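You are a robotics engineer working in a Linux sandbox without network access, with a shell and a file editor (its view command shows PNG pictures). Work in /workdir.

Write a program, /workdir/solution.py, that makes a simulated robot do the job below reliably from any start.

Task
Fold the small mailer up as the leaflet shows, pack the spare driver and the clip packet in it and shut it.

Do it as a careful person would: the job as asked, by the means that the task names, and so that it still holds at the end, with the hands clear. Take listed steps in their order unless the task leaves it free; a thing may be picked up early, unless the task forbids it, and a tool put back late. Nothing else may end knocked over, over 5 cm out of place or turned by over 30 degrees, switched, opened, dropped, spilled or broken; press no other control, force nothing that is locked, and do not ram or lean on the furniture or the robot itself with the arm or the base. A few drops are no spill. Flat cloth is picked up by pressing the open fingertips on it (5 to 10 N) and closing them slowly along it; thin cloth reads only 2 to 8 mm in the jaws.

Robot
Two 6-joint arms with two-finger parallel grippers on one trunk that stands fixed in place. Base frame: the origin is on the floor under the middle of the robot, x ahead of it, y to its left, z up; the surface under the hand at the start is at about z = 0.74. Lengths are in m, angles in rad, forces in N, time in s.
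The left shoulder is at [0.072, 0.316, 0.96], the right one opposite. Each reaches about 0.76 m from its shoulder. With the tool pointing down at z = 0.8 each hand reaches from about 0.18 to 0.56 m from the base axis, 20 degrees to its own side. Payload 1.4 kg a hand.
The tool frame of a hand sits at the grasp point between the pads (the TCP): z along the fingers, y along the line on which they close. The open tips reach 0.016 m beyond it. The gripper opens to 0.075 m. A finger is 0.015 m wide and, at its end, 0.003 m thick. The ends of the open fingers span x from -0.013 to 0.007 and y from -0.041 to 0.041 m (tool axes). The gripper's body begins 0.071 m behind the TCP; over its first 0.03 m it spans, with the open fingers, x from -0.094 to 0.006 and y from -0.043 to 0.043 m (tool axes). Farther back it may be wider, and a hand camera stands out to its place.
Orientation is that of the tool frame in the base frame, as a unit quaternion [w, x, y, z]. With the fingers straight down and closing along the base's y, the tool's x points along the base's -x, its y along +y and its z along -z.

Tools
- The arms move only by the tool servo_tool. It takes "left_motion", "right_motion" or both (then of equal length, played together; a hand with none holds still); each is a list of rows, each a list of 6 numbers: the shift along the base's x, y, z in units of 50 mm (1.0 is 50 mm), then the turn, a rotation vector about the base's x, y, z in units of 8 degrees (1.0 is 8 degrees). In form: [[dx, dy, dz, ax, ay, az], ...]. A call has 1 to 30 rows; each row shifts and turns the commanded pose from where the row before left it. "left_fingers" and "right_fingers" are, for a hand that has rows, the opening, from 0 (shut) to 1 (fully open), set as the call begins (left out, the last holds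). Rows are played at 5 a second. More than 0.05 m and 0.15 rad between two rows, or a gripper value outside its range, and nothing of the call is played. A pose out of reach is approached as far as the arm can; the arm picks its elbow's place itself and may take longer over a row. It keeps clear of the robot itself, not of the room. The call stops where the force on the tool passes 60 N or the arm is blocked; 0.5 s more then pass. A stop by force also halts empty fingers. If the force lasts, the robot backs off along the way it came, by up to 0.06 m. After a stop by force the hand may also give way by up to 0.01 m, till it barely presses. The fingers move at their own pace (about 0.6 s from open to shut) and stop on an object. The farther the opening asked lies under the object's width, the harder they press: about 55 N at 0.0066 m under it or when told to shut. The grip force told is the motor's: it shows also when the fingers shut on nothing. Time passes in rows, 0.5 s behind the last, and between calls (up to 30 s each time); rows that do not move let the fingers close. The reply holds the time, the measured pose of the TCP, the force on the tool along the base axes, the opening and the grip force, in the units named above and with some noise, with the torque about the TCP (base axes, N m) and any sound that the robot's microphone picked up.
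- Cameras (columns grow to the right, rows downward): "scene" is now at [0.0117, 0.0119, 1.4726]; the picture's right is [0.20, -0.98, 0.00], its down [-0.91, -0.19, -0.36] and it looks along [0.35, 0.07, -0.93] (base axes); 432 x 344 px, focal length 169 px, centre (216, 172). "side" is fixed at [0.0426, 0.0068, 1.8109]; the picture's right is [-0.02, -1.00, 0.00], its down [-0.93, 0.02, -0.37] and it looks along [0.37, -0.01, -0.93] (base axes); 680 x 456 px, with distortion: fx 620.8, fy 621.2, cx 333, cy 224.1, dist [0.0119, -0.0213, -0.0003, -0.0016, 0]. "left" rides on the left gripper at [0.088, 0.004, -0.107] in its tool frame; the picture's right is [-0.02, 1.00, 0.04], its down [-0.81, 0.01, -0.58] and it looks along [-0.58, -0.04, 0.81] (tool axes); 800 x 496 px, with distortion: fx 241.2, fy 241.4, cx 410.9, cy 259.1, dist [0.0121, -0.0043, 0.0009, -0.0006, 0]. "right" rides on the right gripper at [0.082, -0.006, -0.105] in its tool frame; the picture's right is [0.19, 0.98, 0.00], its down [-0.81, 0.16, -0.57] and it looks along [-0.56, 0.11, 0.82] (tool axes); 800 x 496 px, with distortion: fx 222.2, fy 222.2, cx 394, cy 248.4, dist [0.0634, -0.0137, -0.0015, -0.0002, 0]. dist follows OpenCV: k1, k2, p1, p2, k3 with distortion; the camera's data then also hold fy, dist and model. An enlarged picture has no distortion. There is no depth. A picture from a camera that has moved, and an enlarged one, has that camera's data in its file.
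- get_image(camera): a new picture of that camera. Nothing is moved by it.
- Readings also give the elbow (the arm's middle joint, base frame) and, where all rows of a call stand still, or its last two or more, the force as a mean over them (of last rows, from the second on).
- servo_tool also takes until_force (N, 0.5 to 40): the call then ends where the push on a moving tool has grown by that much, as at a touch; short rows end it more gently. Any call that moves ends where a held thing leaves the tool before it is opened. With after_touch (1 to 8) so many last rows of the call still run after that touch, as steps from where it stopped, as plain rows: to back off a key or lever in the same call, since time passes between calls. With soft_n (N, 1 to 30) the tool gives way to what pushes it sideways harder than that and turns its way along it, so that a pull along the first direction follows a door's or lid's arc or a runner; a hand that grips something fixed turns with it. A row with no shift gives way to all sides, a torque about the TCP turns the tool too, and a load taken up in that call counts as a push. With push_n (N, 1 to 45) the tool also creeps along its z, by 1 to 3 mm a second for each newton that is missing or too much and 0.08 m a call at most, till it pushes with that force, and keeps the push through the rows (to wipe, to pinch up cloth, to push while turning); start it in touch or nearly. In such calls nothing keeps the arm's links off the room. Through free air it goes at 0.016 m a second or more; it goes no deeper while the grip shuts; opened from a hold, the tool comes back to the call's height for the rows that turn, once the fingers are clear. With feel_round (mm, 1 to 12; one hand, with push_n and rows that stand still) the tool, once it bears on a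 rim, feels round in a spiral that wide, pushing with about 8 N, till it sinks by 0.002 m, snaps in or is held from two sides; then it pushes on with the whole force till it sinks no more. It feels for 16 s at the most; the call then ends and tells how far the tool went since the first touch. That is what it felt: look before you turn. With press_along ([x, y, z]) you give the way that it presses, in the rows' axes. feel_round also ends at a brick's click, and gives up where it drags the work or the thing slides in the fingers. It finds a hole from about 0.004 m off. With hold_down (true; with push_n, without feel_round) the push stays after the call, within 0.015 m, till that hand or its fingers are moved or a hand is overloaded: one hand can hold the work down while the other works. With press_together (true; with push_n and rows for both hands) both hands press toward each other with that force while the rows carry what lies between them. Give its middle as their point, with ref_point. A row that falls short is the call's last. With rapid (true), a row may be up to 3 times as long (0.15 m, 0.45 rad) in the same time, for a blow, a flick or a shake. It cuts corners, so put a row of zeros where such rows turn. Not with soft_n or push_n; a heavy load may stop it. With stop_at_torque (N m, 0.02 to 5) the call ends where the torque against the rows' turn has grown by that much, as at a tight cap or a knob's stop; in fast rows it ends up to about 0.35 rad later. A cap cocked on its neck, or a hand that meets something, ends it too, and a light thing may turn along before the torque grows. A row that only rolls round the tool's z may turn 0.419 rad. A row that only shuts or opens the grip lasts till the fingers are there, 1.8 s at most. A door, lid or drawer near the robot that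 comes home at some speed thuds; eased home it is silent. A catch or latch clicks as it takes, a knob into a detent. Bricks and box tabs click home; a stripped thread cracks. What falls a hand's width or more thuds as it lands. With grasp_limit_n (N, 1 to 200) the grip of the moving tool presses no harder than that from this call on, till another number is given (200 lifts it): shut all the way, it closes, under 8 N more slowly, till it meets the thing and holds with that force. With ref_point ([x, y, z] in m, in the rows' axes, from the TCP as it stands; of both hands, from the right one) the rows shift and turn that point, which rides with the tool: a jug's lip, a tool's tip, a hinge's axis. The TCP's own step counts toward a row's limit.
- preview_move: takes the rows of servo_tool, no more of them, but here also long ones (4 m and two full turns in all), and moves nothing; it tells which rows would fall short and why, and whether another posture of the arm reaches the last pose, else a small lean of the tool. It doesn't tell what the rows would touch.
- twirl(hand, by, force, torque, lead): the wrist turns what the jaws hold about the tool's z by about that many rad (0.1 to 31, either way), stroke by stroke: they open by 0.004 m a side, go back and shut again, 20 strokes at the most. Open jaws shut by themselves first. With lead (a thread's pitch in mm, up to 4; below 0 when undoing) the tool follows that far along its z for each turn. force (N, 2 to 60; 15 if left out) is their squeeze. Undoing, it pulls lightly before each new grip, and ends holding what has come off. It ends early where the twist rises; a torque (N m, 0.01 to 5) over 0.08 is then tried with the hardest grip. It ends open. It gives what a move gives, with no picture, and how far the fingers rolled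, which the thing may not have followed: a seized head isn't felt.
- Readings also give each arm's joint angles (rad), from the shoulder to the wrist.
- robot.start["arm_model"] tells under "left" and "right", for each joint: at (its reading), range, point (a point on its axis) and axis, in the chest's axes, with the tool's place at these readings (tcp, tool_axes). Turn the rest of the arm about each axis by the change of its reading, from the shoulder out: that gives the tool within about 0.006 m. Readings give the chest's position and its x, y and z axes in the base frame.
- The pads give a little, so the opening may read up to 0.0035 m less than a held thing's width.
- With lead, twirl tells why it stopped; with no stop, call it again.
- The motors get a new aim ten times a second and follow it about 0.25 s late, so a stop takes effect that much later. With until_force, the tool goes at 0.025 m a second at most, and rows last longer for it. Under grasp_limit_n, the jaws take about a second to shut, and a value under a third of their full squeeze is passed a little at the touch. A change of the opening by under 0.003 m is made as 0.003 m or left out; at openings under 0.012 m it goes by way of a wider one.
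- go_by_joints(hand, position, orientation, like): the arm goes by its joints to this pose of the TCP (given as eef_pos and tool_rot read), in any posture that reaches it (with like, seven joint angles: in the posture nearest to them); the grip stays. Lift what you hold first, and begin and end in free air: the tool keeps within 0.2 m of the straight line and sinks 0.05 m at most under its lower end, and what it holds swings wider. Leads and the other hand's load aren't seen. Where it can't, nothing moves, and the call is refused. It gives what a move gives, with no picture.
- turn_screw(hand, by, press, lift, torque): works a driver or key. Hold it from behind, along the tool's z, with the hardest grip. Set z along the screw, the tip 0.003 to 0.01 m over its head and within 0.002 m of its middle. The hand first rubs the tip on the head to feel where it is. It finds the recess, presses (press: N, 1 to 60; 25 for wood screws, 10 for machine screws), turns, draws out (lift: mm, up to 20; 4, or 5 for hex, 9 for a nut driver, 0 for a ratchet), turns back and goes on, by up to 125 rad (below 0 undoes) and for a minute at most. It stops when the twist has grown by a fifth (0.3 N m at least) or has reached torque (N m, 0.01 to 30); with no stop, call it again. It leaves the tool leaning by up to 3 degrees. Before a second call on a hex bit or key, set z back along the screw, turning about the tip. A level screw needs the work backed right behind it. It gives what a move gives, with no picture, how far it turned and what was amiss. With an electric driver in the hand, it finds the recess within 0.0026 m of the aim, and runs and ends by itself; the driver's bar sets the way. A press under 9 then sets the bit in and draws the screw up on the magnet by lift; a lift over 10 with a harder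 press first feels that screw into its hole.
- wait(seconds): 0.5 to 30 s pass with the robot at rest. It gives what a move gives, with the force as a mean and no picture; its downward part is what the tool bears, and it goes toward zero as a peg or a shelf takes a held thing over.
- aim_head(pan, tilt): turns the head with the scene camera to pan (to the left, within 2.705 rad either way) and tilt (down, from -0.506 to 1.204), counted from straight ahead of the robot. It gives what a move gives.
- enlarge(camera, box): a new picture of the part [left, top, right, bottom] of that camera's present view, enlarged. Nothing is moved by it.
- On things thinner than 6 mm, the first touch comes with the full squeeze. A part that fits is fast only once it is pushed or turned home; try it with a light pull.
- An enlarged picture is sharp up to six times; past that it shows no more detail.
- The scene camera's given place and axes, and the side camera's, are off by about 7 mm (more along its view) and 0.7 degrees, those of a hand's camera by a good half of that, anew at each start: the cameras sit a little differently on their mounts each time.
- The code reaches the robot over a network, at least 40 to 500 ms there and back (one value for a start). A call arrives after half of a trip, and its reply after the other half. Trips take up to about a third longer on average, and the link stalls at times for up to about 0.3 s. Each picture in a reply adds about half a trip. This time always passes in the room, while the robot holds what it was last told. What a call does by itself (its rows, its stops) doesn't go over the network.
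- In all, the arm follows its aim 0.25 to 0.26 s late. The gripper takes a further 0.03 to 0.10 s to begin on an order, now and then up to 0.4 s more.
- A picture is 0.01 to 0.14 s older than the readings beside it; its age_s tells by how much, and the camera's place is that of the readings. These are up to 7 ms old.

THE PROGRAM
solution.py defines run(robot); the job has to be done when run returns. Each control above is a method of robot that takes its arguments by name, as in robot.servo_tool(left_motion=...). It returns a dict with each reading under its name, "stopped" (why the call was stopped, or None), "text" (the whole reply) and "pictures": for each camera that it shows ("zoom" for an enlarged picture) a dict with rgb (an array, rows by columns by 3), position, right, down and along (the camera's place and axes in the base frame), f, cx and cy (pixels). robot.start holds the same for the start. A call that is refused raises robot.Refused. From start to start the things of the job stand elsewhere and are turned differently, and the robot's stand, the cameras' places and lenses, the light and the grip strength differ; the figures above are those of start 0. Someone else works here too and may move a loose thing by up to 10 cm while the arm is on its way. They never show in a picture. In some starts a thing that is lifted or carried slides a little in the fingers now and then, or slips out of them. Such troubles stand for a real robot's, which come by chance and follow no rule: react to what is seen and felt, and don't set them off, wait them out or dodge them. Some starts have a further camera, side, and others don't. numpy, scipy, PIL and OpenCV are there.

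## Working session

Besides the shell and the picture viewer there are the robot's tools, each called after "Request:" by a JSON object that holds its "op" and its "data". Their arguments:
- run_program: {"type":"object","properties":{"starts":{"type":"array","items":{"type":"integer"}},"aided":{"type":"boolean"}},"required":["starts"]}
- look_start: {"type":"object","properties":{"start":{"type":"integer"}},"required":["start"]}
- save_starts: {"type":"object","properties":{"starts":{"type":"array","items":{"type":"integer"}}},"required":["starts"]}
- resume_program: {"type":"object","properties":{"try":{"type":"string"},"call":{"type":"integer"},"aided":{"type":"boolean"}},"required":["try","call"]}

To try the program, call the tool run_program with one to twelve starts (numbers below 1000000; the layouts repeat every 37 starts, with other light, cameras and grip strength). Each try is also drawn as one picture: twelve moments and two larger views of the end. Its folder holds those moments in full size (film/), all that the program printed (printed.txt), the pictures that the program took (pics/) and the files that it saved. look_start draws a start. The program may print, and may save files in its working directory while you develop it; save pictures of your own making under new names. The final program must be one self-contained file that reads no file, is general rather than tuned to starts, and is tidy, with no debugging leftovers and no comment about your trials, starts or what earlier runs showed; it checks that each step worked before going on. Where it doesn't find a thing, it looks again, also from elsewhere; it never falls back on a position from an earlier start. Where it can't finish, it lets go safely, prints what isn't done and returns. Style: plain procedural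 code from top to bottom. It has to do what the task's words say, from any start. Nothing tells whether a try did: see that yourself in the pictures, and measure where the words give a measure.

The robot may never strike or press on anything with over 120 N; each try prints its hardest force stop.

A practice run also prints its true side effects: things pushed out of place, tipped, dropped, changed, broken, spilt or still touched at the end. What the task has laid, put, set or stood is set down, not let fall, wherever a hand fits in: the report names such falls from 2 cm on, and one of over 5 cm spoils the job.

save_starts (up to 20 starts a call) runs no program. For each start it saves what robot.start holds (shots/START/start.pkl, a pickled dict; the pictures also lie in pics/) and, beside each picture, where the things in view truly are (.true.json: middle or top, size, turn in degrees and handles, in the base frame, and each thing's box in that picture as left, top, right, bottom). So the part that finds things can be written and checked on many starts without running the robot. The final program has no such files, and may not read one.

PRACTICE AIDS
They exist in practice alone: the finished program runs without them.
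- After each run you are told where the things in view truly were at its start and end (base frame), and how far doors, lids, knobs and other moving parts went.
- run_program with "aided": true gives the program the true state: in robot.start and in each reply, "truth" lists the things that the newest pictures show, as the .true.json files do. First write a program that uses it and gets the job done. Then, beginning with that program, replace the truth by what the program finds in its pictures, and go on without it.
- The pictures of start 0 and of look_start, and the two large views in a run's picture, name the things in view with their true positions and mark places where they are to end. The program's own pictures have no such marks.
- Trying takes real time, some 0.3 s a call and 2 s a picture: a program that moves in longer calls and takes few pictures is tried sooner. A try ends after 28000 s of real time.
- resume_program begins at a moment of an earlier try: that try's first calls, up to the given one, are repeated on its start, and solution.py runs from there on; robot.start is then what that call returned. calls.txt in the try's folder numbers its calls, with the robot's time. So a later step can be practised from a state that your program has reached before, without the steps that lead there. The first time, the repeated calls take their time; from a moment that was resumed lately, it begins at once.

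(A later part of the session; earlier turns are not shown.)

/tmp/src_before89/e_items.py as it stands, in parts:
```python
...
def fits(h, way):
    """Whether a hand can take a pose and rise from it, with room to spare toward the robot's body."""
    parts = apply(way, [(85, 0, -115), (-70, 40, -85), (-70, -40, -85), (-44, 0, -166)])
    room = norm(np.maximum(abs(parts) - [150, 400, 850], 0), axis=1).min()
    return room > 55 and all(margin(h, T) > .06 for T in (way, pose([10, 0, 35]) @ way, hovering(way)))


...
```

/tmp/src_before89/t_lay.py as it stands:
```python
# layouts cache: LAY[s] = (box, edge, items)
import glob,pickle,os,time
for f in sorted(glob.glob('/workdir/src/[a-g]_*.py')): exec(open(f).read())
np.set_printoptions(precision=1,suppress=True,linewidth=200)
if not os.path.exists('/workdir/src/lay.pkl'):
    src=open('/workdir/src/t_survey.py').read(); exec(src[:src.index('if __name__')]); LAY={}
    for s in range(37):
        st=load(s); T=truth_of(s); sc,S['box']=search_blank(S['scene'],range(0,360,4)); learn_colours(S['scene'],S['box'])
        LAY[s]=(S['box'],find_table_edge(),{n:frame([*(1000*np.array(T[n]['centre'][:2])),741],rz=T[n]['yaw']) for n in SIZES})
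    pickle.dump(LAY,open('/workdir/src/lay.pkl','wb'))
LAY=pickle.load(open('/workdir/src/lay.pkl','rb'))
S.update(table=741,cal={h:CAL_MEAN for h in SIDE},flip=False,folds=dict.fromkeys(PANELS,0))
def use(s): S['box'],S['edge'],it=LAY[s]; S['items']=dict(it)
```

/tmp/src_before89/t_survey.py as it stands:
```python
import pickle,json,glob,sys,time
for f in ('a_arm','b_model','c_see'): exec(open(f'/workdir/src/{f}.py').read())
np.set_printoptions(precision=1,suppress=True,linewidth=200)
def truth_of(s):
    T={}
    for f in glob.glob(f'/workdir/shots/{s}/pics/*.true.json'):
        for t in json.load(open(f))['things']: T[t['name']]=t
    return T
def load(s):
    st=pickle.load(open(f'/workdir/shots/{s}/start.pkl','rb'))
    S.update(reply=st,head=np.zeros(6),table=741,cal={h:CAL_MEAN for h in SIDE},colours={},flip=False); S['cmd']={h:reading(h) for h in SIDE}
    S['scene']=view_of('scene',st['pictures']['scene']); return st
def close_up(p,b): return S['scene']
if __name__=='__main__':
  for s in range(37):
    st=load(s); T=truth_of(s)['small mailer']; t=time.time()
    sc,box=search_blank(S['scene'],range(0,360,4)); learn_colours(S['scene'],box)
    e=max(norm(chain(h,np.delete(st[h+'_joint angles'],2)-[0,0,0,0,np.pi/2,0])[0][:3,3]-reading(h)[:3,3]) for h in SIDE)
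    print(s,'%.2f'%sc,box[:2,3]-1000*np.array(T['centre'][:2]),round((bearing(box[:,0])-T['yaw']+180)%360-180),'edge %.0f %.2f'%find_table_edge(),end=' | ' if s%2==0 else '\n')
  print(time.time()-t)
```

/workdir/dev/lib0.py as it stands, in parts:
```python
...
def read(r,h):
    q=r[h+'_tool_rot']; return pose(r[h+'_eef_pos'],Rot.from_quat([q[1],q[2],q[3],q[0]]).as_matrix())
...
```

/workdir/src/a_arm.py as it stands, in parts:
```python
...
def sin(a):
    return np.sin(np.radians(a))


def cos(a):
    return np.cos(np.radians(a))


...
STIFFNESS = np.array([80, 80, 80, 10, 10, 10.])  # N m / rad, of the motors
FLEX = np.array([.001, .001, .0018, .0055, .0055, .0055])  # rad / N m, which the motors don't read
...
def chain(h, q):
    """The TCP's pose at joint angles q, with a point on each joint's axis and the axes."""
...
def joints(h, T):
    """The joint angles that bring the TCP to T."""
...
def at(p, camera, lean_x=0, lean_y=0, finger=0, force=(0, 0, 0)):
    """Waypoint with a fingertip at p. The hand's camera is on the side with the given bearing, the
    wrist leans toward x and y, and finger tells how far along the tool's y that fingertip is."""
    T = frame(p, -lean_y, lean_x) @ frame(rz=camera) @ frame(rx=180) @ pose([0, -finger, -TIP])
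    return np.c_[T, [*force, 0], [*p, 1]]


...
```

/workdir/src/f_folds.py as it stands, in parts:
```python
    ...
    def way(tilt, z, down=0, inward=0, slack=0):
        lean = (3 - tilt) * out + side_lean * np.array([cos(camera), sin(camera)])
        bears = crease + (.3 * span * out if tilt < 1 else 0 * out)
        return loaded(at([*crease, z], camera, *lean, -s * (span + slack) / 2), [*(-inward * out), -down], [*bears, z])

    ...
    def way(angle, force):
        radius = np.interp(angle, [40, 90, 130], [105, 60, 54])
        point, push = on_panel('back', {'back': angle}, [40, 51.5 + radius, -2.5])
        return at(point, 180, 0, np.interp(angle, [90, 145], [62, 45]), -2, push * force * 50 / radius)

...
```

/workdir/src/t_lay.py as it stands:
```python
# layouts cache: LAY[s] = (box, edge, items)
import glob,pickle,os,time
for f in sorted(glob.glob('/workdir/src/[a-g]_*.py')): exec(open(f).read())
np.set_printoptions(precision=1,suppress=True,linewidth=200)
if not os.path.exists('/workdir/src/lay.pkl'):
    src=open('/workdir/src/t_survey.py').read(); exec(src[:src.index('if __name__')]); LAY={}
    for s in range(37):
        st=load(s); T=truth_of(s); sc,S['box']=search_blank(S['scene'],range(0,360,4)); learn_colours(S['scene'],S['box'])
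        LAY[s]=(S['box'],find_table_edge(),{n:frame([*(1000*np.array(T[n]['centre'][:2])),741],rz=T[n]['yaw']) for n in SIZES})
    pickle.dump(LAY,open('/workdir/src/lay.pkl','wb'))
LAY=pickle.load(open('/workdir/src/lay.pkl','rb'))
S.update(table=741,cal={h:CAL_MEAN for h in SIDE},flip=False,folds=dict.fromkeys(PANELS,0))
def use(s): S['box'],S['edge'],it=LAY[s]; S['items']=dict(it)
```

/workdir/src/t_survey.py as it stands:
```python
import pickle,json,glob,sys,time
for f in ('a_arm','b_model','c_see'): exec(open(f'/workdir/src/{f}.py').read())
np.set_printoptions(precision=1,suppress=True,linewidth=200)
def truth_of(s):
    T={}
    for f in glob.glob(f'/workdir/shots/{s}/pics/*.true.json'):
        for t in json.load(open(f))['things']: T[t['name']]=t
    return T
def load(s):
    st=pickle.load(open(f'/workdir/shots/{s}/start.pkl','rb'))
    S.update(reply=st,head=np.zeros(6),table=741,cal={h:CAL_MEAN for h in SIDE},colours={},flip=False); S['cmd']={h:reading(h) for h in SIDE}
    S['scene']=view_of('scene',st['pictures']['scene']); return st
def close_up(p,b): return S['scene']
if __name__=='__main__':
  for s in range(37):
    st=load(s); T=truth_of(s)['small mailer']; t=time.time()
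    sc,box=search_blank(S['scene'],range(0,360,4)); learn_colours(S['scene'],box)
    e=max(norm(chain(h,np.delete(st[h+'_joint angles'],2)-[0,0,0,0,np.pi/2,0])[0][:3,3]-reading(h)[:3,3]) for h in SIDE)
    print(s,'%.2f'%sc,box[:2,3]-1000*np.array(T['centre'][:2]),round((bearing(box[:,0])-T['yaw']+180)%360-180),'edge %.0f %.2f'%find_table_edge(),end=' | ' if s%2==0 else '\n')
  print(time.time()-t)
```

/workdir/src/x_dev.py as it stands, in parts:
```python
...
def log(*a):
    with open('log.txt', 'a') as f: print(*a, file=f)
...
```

View /workdir/v/a.png

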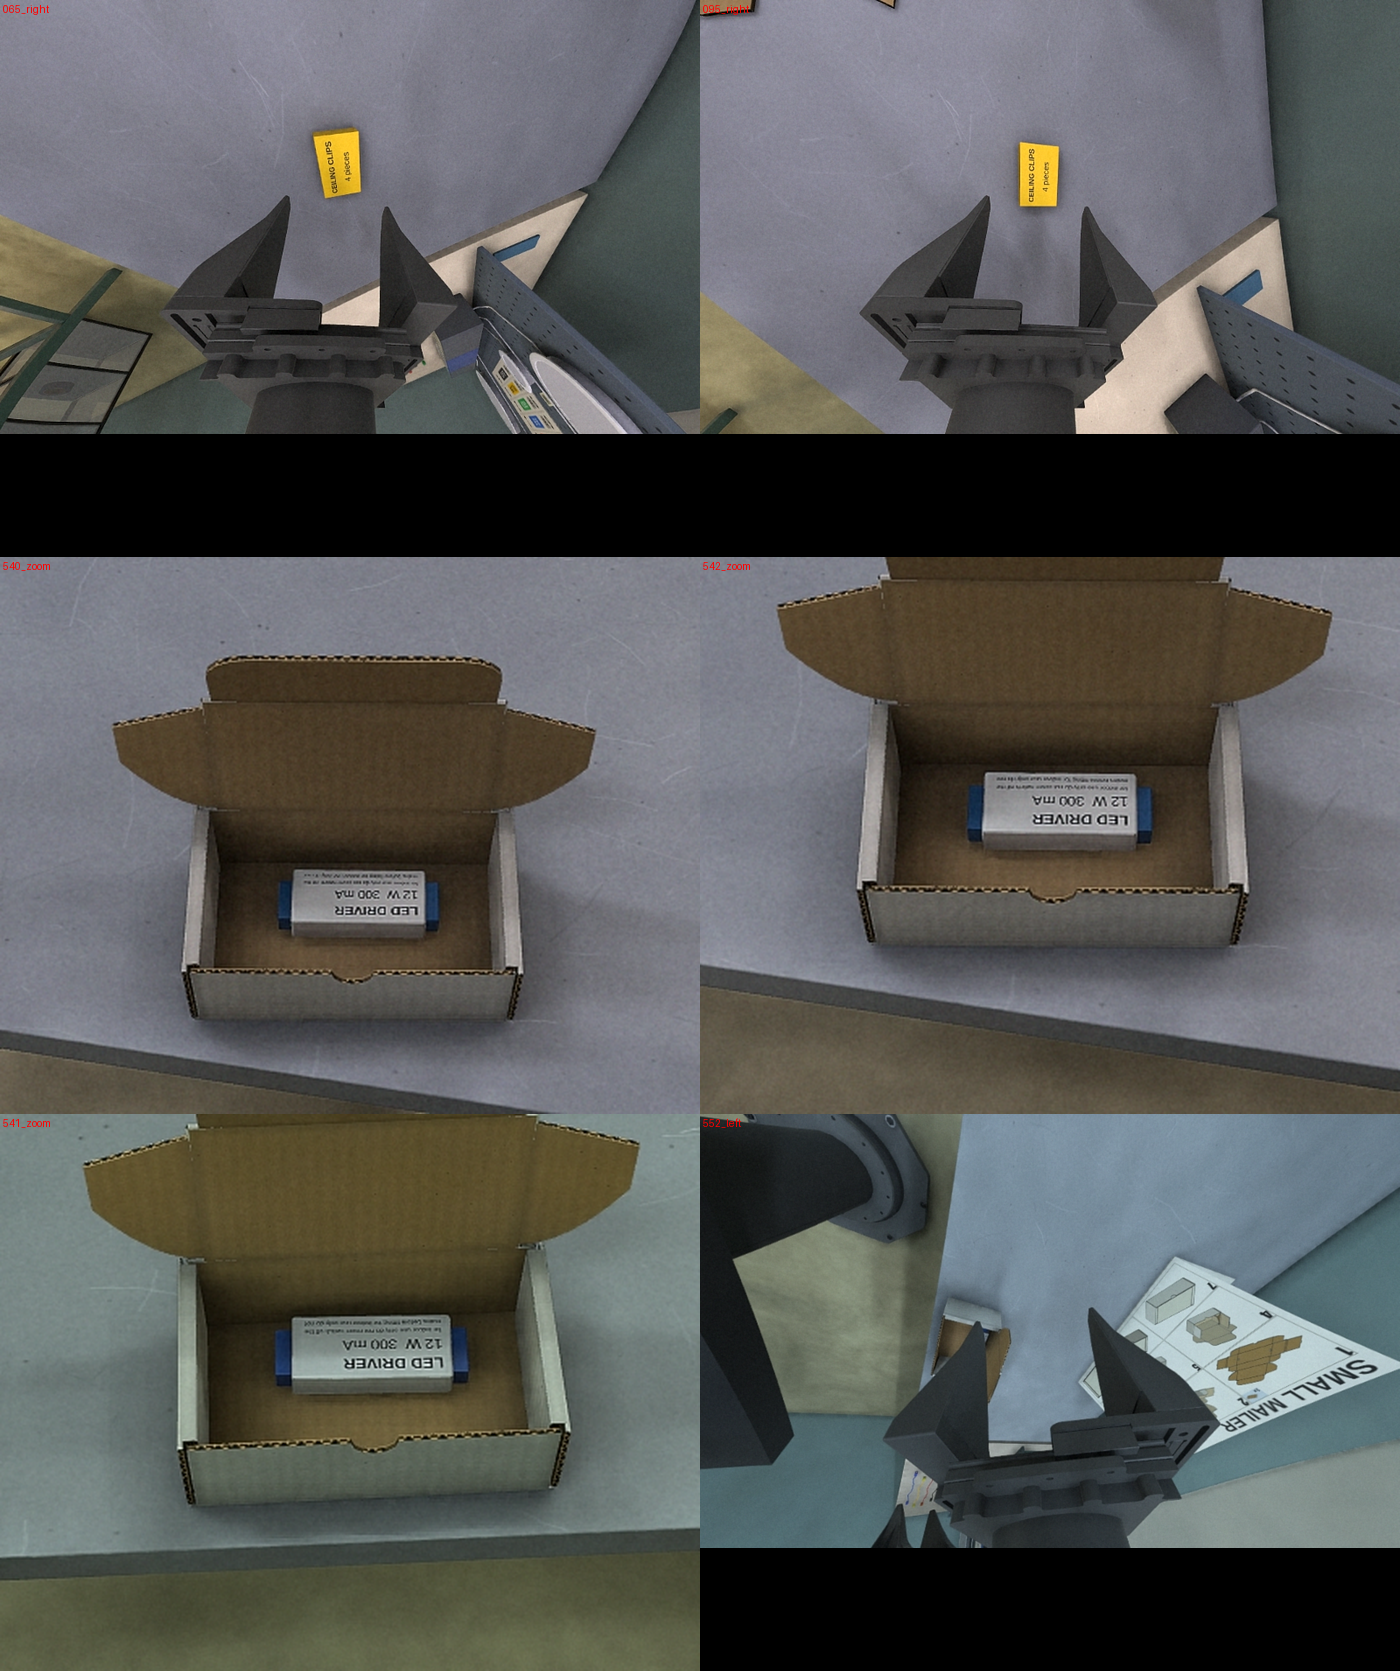

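```bash
cd /workdir && grep -E "^- drag|slide_blank" runs/094_start90/log.txt | sed 's/g0.0//g' | cut -c1-190 | awk '/^- drag/{n++} n<=2||n==4||/^- drag/||n==11'; python3 src/t_park.py
```

```text
- drag from (501 81 -70) by (-9 -81 0)
. 54 slide_blank+11 l(-151 73 34)e(-1 3 1)F(-2 -5 0) r(151 -72 34)e(1 -2 1)F(0 2 0) box(2 5 -0 0)
. 55 slide_blank+12 l(-152 70 -4)e(-2 -1 -2)F(0 1 6) r(152 -75 -3)e(2 -4 -1)F(0 1 6) box(2 5 -0 0)
. 56 slide_blank+14 l(-130 58 -3)e(7 0 1)F(-2 -0 3) r(136 -64 -2)e(-1 -6 1)F(2 1 4) box(4 4 0 0)
. 57 slide_blank+20 l(-118 55 -3)e(-0 3 -0)F(-4 2 3) r(146 -71 -1)e(-2 -1 1)F(2 3 3) box(15 -2 -1 0)
. 58 slide_blank+20 l(-108 50 -3)e(-2 4 0)F(-3 1 2) r(157 -77 -1)e(-4 -1 1)F(1 -0 4) box(25 -8 -0 0)
. 59 slide_blank+20 l(-98 45 -3)e(-5 5 0)F(-2 4 2) r(169 -81 -2)e(-3 1 1)F(0 5 2) box(35 -14 0 0)
. 60 slide_blank+20 l(-83 36 -3)e(-2 2 0)F(-4 4 2) r(185 -88 -2)e(0 -0 1)F(0 3 2) box(52 -23 1 0)
. 61 slide_blank+20 l(-69 27 -3)e(-0 -1 0)F(-4 1 1) r(201 -95 -1)e(4 -1 1)F(2 1 3) box(67 -31 2 0)
. 62 slide_blank+20 l(-62 24 -3)e(-5 2 0)F(-6 -0 4) r(208 -99 -2)e(-1 1 1)F(-0 1 2) box(74 -34 2 0)
. 63 slide_blank+20 l(-62 24 -3)e(-5 2 0)F(-7 3 5) r(208 -99 -2)e(-1 1 1)F(2 2 3) box(74 -34 2 0)
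. 64 slide_blank+24 l(-70 34 27)e(-1 -1 -5)F(-1 -1 -0) r(219 -115 31)e(-2 -2 -2)F(-1 2 -1) box(75 -80 14 5) Rfe=7
- drag from (400 6 -48) by (92 -6 0)
. 68 slide_blank+11 l(-96 220 35)e(-1 0 -0)F(-3 -1 -1) r(151 -71 36)e(1 -1 2)F(1 0 1) box(4 6 0 0)
. 69 slide_blank+12 l(-99 218 -2)e(-4 -1 -2)F(-1 -1 6) r(150 -74 -2)e(1 -4 -1)F(1 1 6) box(4 6 0 0)
. 70 slide_blank+14 l(-86 205 -2)e(-6 -4 0)F(-3 1 4) r(133 -53 -2)e(-4 5 -0)F(0 -0 3) box(1 10 1 0)
. 71 slide_blank+20 l(-78 213 -2)e(-3 -3 -0)F(-4 -0 3) r(133 -54 -3)e(-11 -12 -0)F(-3 -6 3) box(3 14 -1 0)
. 72 slide_blank+20 l(-67 221 -3)e(-3 -5 -1)F(-4 -1 3) r(137 -53 -2)e(-18 -22 0)F(-3 -7 5) box(7 21 -3 0)
. 73 slide_blank+20 l(-37 242 -1)e(16 4 1)F(2 2 -2) r(191 19 4)e(25 40 6)F(-3 -3 0) box(56 50 4 0)
. 74 slide_blank+20 l(-34 244 -2)e(8 -5 -0)F(-2 -2 2) r(184 11 1)e(7 20 3)F(-3 -4 3) box(54 48 2 0)
. 75 slide_blank+20 l(-26 252 -2)e(5 -7 -0)F(-5 -3 2) r(184 10 0)e(-4 9 3)F(-2 -1 3) box(55 51 0 0)
. 76 slide_blank+20 l(-17 264 -3)e(3 -6 -1)F(-4 -4 2) r(189 12 0)e(-10 -0 3)F(0 3 2) box(59 56 -1 0)
. 77 slide_blank+20 l(-15 267 -3)e(5 -3 -1)F(-2 -3 1) r(191 13 0)e(-7 1 3)F(0 5 2) box(61 57 -1 0)
. 78 slide_blank+24 l(-35 278 28)e(-0 -2 -5)F(1 -1 -1) r(209 -1 30)e(-3 -0 -3)F(1 1 -1) box(70 52 -1 0)
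- drag from (478 -15 -50) by (14 15 50)
- drag from (456 -38 -45) by (36 38 45)
. 100 slide_blank+11 l(-100 215 30)e(-6 -4 -3)F(-4 -2 0) r(152 -71 40)e(2 -1 3)F(-0 0 1) box(5 7 0 0)
. 101 slide_blank+12 l(-101 214 -3)e(-6 -5 -2)F(3 3 3) r(146 -78 2)e(-4 -7 0)F(-2 -3 9) box(5 7 0 0)
. 102 slide_blank+14 l(-79 193 -4)e(1 -16 -0)F(1 1 4) r(145 -77 2)e(8 -19 -1)F(-0 -10 13) box(10 -2 0 0)
. 103 slide_blank+20 l(-82 190 -3)e(15 -1 1)F(-2 0 5) r(143 -75 0)e(-17 -27 -1)F(-6 -17 21) box(10 -4 1 0)
. 104 slide_blank+20 l(-95 186 -2)e(18 1 1)F(5 3 1) r(142 -76 -1)e(-31 -58 -3)F(-7 -27 31) box(10 -5 1 0)
. 105 slide_blank+20 l(-116 180 -2)e(13 2 1)F(4 2 2) r(141 -75 -2)e(-41 -89 -4)F(-7 -28 30) box(10 -5 1 0)
! TEXT 106 slide_blank+20 stopped in row 3 (right hand): the arm was blocked (hand on something outside); the commanded pose is now the measured one
. 106 slide_blank+20 l(-127 178 -2)e(14 9 2)F(-0 0 1) r(135 -79 1)e(-53 -127 -1)F(-1 -0 1) box(0 -11 -3 0)
- drag from (450 -45 -46) by (42 45 46)
- drag from (457 -55 -44) by (36 55 44)
- drag from (450 -67 -44) by (40 64 42)
- drag from (438 -58 -51) by (47 50 44)
- drag from (453 -47 -49) by (37 44 47)
- drag from (451 -55 -46) by (40 53 45)
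- drag from (470 -45 -38) by (22 45 38)
. 225 slide_blank+11 l(-101 218 32)e(-7 -1 -1)F(-6 -2 2) r(150 -72 35)e(0 -2 -2)F(-2 -2 0) box(6 6 0 0)
. 226 slide_blank+12 l(-103 217 -4)e(-8 -2 -2)F(-3 -2 4) r(146 -75 2)e(-3 -4 -0)F(-2 -3 10) box(6 6 0 0)
. 227 slide_blank+14 l(-88 202 -4)e(-8 -7 0)F(-3 0 4) r(146 -74 2)e(9 -16 -0)F(0 -8 9) box(6 6 0 0)
. 228 slide_blank+20 l(-91 200 -2)e(14 -0 1)F(6 4 0) r(144 -72 1)e(-13 -23 -1)F(-5 -14 17) box(6 6 0 0)
. 229 slide_blank+20 l(-108 195 -2)e(14 -1 1)F(5 2 2) r(143 -72 -1)e(-23 -49 -3)F(-9 -21 23) box(5 5 1 0)
. 230 slide_blank+20 l(-124 192 -2)e(13 2 1)F(4 2 2) r(142 -72 -2)e(-31 -76 -4)F(-8 -24 25) box(5 5 1 0)
. 231 slide_blank+20 l(-139 189 -2)e(12 6 2)F(5 2 3) r(142 -71 -2)e(-36 -104 -4)F(-7 -27 25) box(5 5 1 0)
! TEXT 232 slide_blank+20 stopped in row 3 (right hand): the arm was blocked (hand on something outside); the commanded pose is now the measured one
. 232 slide_blank+20 l(-147 187 -2)e(15 12 2)F(-1 0 -0) r(130 -78 2)e(-50 -140 -0)F(-3 -2 1) box(5 5 1 0)
- drag from (468 -42 -38) by (24 42 38)
- drag from (466 -40 -37) by (26 40 37)
- drag from (520 -29 -7) by (-86 9 7)
0 r0 s0 s0 s0 | 1 l0 s0 s0 s0 | 2 l0 s30 s10 s0 s0 | 3 l0 s0 s20 s0 s0 | 4 l0 s0 s10 s0 | 5 l0 r0 s10 s0 | 6 l20 s0 s10 s0 | 7 l0 r24 s20 s10 s0 | 8 l0 s10 s0 s0 | 9 l0 s0 s0 s0 | 10 l0 s0 s0 | 11 l0 r10 s0 s0 | 12 l10 s10 s30 s0 | 13 l10 s0 s0 s0 | 14 l20 s0 s0 | 15 l0 s0 s0 | 16 r0 s0 s30 s10 | 17 r30 s0 s0 s0 | 18 l30 s0 s0 s30 s0 | 19 l0 s0 s0 | 20 r10 s0 s0 | 21 l0 s0 | 22 r30 s0 s0 s0 s0 | 23 l0 s0 s0 | 24 r0 l10 s0 s0 | 25 r20 s10 s10 | 26 r0 s0 s10 s0 | 27 l0 r0 s10 s10 s0 | 28 l0 r0 s0 s0 s0 | 29 r10 l0 s0 s10 s0 s0 | 30 l0 r0 s10 s0 | 31 s0 s10 s0 s0 | 32 l20 s0 s0 | 33 l0 s0 s20 s0 | 34 l0 r0 s10 s0 | 35 r20 l0 s0 s10 | 36 l0 r30 s40 s0 |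 
```

```bash
cd /workdir && cat > /tmp/k.py <<'E'
exec(open('/workdir/src/t_lay.py').read())
def K(h,way):
    q=joints(h,way[:,:4]); T,P,axes=chain(h,q); J=np.cross(axes,way[:3,5]-P)
    return inv(J.T@np.diag((1/STIFFNESS+FLEX)/1000)@J)
for x,y in ((380,-180),(476,-211),(540,-150),(600,-130)):
  for cam in (180,270,90):
    for lean in (-20,-10,0,10,20,30,40):
        w=at([x,y,741],cam,-lean,-12)
        if not fits(R,w): continue
        k=K(R,w); o=[]
        for a in range(0,360,45):
            u=np.array([cos(a),sin(a),0]); f=k@u; o.append('%5.2f'%(-f[2]/norm(f[:2])))
        print(x,y,cam,lean,*o,'kh %.2f kz %.2f'%(k[0,0],k[2,2]))
E
python3 /tmp/k.py; for d in runs/08[789]* runs/094*; do python3 - $d <<'E'
import sys,re
L=open(sys.argv[1]+'/log.txt').read().split('- drag')[1:]
o=[]
for s in L:
    f=[int(m) for l in s.split('\n') if 'slide_blank' in l for m in re.findall(r'F\(\S+ \S+ (-?\d+)\)',l)]
    if f: o.append(max(f))
print(sys.argv[1][5:],o,end='; ')
E
done
```

```text
380 -180 180 -20 -0.47 -0.04  0.29  0.45  0.47  0.04 -0.29 -0.45 kh 0.14 kz 0.35
380 -180 180 -10 -0.25  0.26  0.39  0.41  0.25 -0.26 -0.39 -0.41 kh 0.11 kz 0.44
380 -180 180 0  0.35  0.66  0.53  0.31 -0.35 -0.66 -0.53 -0.31 kh 0.10 kz 0.57
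380 -180 180 10  1.14  1.11  0.73  0.08 -1.14 -1.11 -0.73 -0.08 kh 0.13 kz 0.75
380 -180 180 20  1.56  1.44  0.98 -0.40 -1.56 -1.44 -0.98  0.40 kh 0.21 kz 1.06
380 -180 180 30  1.55  1.49  1.19 -1.08 -1.55 -1.49 -1.19  1.08 kh 0.43 kz 1.53
380 -180 180 40  1.36  1.35  1.19 -1.23 -1.36 -1.35 -1.19  1.23 kh 0.77 kz 1.87
380 -180 270 -20 -0.27 -0.10  0.08  0.19  0.27  0.10 -0.08 -0.19 kh 0.11 kz 0.43
380 -180 270 -10  0.30  0.34  0.15 -0.03 -0.30 -0.34 -0.15  0.03 kh 0.11 kz 0.54
380 -180 270 0  1.03  0.95  0.23 -0.37 -1.03 -0.95 -0.23  0.37 kh 0.13 kz 0.70
380 -180 270 10  1.47  1.48  0.35 -0.84 -1.47 -1.48 -0.35  0.84 kh 0.21 kz 0.95
380 -180 270 20  1.50  1.57  0.49 -1.18 -1.50 -1.57 -0.49  1.18 kh 0.41 kz 1.31
380 -180 270 30  1.32  1.38  0.53 -1.18 -1.32 -1.38 -0.53  1.18 kh 0.76 kz 1.62
380 -180 270 40  1.08  1.13  0.33 -0.99 -1.08 -1.13 -0.33  0.99 kh 1.01 kz 1.42
380 -180 90 -20 -0.18  0.44  0.51  0.50  0.18 -0.44 -0.51 -0.50 kh 0.12 kz 0.42
380 -180 90 -10  0.37  0.73  0.65  0.49 -0.37 -0.73 -0.65 -0.49 kh 0.11 kz 0.54
380 -180 90 0  1.05  1.01  0.83  0.43 -1.05 -1.01 -0.83 -0.43 kh 0.13 kz 0.72
380 -180 90 10  1.35  1.20  1.00  0.25 -1.35 -1.20 -1.00 -0.25 kh 0.21 kz 1.00
380 -180 90 20  1.34  1.24  1.09 -0.23 -1.34 -1.24 -1.09  0.23 kh 0.39 kz 1.39
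380 -180 90 30  1.20  1.15  1.05 -0.86 -1.20 -1.15 -1.05  0.86 kh 0.64 kz 1.56
380 -180 90 40  1.01  0.97  0.87 -0.86 -1.01 -0.97 -0.87  0.86 kh 0.68 kz 1.10
476 -211 180 -10 -0.08  0.16  0.25  0.24  0.08 -0.16 -0.25 -0.24 kh 0.12 kz 0.30
476 -211 180 0  0.36  0.46  0.33  0.09 -0.36 -0.46 -0.33 -0.09 kh 0.11 kz 0.36
476 -211 180 10  0.86  0.77  0.44 -0.16 -0.86 -0.77 -0.44  0.16 kh 0.13 kz 0.45
476 -211 180 20  1.18  1.04  0.58 -0.55 -1.18 -1.04 -0.58  0.55 kh 0.19 kz 0.59
476 -211 180 30  1.24  1.16  0.76 -0.96 -1.24 -1.16 -0.76  0.96 kh 0.33 kz 0.79
476 -211 180 40  1.15  1.12  0.87 -1.09 -1.15 -1.12 -0.87  1.09 kh 0.61 kz 1.07
476 -211 270 -10  0.32  0.25  0.06 -0.12 -0.32 -0.25 -0.06  0.12 kh 0.11 kz 0.36
476 -211 270 0  0.84  0.64  0.11 -0.40 -0.84 -0.64 -0.11  0.40 kh 0.12 kz 0.44
476 -211 270 10  1.18  1.03  0.16 -0.75 -1.18 -1.03 -0.16  0.75 kh 0.18 kz 0.56
476 -211 270 20  1.25  1.22  0.23 -1.02 -1.25 -1.22 -0.23  1.02 kh 0.31 kz 0.75
476 -211 270 30  1.17  1.18  0.29 -1.07 -1.17 -1.18 -0.29  1.07 kh 0.57 kz 0.99
476 -211 270 40  1.01  1.03  0.28 -0.96 -1.01 -1.03 -0.28  0.96 kh 0.92 kz 1.10
476 -211 90 -10  0.37  0.52  0.44  0.23 -0.37 -0.52 -0.44 -0.23 kh 0.12 kz 0.34
476 -211 90 0  0.78  0.75  0.55  0.08 -0.78 -0.75 -0.55 -0.08 kh 0.13 kz 0.42
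476 -211 90 10  1.03  0.92  0.68 -0.19 -1.03 -0.92 -0.68  0.19 kh 0.19 kz 0.54
476 -211 90 20  1.09  0.99  0.79 -0.63 -1.09 -0.99 -0.79  0.63 kh 0.31 kz 0.70
476 -211 90 30  1.02  0.97  0.83 -0.93 -1.02 -0.97 -0.83  0.93 kh 0.53 kz 0.89
476 -211 90 40  0.90  0.87  0.78 -0.90 -0.90 -0.87 -0.78  0.90 kh 0.78 kz 0.93
540 -150 180 10  0.69  0.68  0.40 -0.15 -0.69 -0.68 -0.40  0.15 kh 0.13 kz 0.32
540 -150 180 20  0.94  0.89  0.54 -0.43 -0.94 -0.89 -0.54  0.43 kh 0.18 kz 0.40
540 -150 180 30  1.03  0.99  0.69 -0.74 -1.03 -0.99 -0.69  0.74 kh 0.29 kz 0.52
540 -150 180 40  0.99  0.98  0.80 -0.89 -0.99 -0.98 -0.80  0.89 kh 0.51 kz 0.70
540 -150 270 0  0.64  0.57  0.16 -0.31 -0.64 -0.57 -0.16  0.31 kh 0.13 kz 0.31
540 -150 270 10  0.91  0.86  0.25 -0.56 -0.91 -0.86 -0.25  0.56 kh 0.17 kz 0.37
540 -150 270 20  1.01  1.00  0.35 -0.77 -1.01 -1.00 -0.35  0.77 kh 0.27 kz 0.47
540 -150 270 30  0.98  0.99  0.47 -0.86 -0.98 -0.99 -0.47  0.86 kh 0.45 kz 0.60
540 -150 270 40  0.88  0.89  0.56 -0.82 -0.88 -0.89 -0.56  0.82 kh 0.75 kz 0.72
540 -150 90 0  0.66  0.68  0.50 -0.00 -0.66 -0.68 -0.50  0.00 kh 0.14 kz 0.31
540 -150 90 10  0.88  0.83  0.61 -0.22 -0.88 -0.83 -0.61  0.22 kh 0.18 kz 0.39
540 -150 90 20  0.95  0.90  0.72 -0.54 -0.95 -0.90 -0.72  0.54 kh 0.29 kz 0.50
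540 -150 90 30  0.92  0.89  0.78 -0.79 -0.92 -0.89 -0.78  0.79 kh 0.48 kz 0.65
540 -150 90 40  0.82  0.81  0.75 -0.80 -0.82 -0.81 -0.75  0.80 kh 0.80 kz 0.78
600 -130 180 20  0.77  0.75  0.46 -0.40 -0.77 -0.75 -0.46  0.40 kh 0.18 kz 0.30
600 -130 180 30  0.87  0.85  0.59 -0.64 -0.87 -0.85 -0.59  0.64 kh 0.27 kz 0.38
600 -130 180 40  0.87  0.86  0.70 -0.78 -0.87 -0.86 -0.70  0.78 kh 0.45 kz 0.50
600 -130 270 20  0.85  0.84  0.34 -0.66 -0.85 -0.84 -0.34  0.66 kh 0.24 kz 0.34
600 -130 270 30  0.85  0.86  0.46 -0.76 -0.85 -0.86 -0.46  0.76 kh 0.40 kz 0.43
600 -130 270 40  0.79  0.80  0.56 -0.74 -0.79 -0.80 -0.56  0.74 kh 0.66 kz 0.54
600 -130 90 10  0.74  0.71  0.53 -0.27 -0.74 -0.71 -0.53  0.27 kh 0.18 kz 0.29
600 -130 90 20  0.82  0.79  0.63 -0.52 -0.82 -0.79 -0.63  0.52 kh 0.27 kz 0.37
600 -130 90 30  0.81  0.79  0.69 -0.71 -0.81 -0.79 -0.69  0.71 kh 0.45 kz 0.48
600 -130 90 40  0.75  0.74  0.69 -0.73 -0.75 -0.74 -0.69  0.73 kh 0.77 kz 0.62
087_start13 [6, 8, 4, 6, 6]; 087_start17 [6, 6, 7, 6]; 087_start2 [7, 6, 6, 6]; 087_start23 [6, 6]; 087_start3 [7, 10, 5, 6]; 087_start36 [8, 8, 6]; 088_start13 [5, 6, 5]; 088_start3 [5, 10, 6, 8, 5]; 088_start37 [7, 7, 6, 5]; 088_start38 [7, 6, 5]; 088_start41 [6, 17, 8, 6, 5]; 088_start42 [7, 6, 6]; 088_start44 [6, 8, 7]; 088_start49 [6, 24, 5]; 088_start64 [6, 9, 7, 8, 6]; 088_start69 [7, 7]; 089_start1 [7, 4, 4]; 089_start22 [6, 8, 8, 6]; 089_start3 [5, 7, 6, 7]; 089_start37 [8, 5, 5]; 089_start69 [7, 7]; 089_start9 [5, 9, 6]; 094_start22 [6, 7, 9, 4, 6]; 094_start3 [6, 7, 7, 6]; 094_start73 [9, 14, 9, 11, 5]; 094_start81 []; 094_start86 [6, 7, 8, 6, 7, 6]; 094_start88 [4, 5]; 094_start90 [6, 6, 28, 31, 32, 27, 36, 23, 36, 31, 25, 24, 15, 7]; 094_start99 [6, 6]; 
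```

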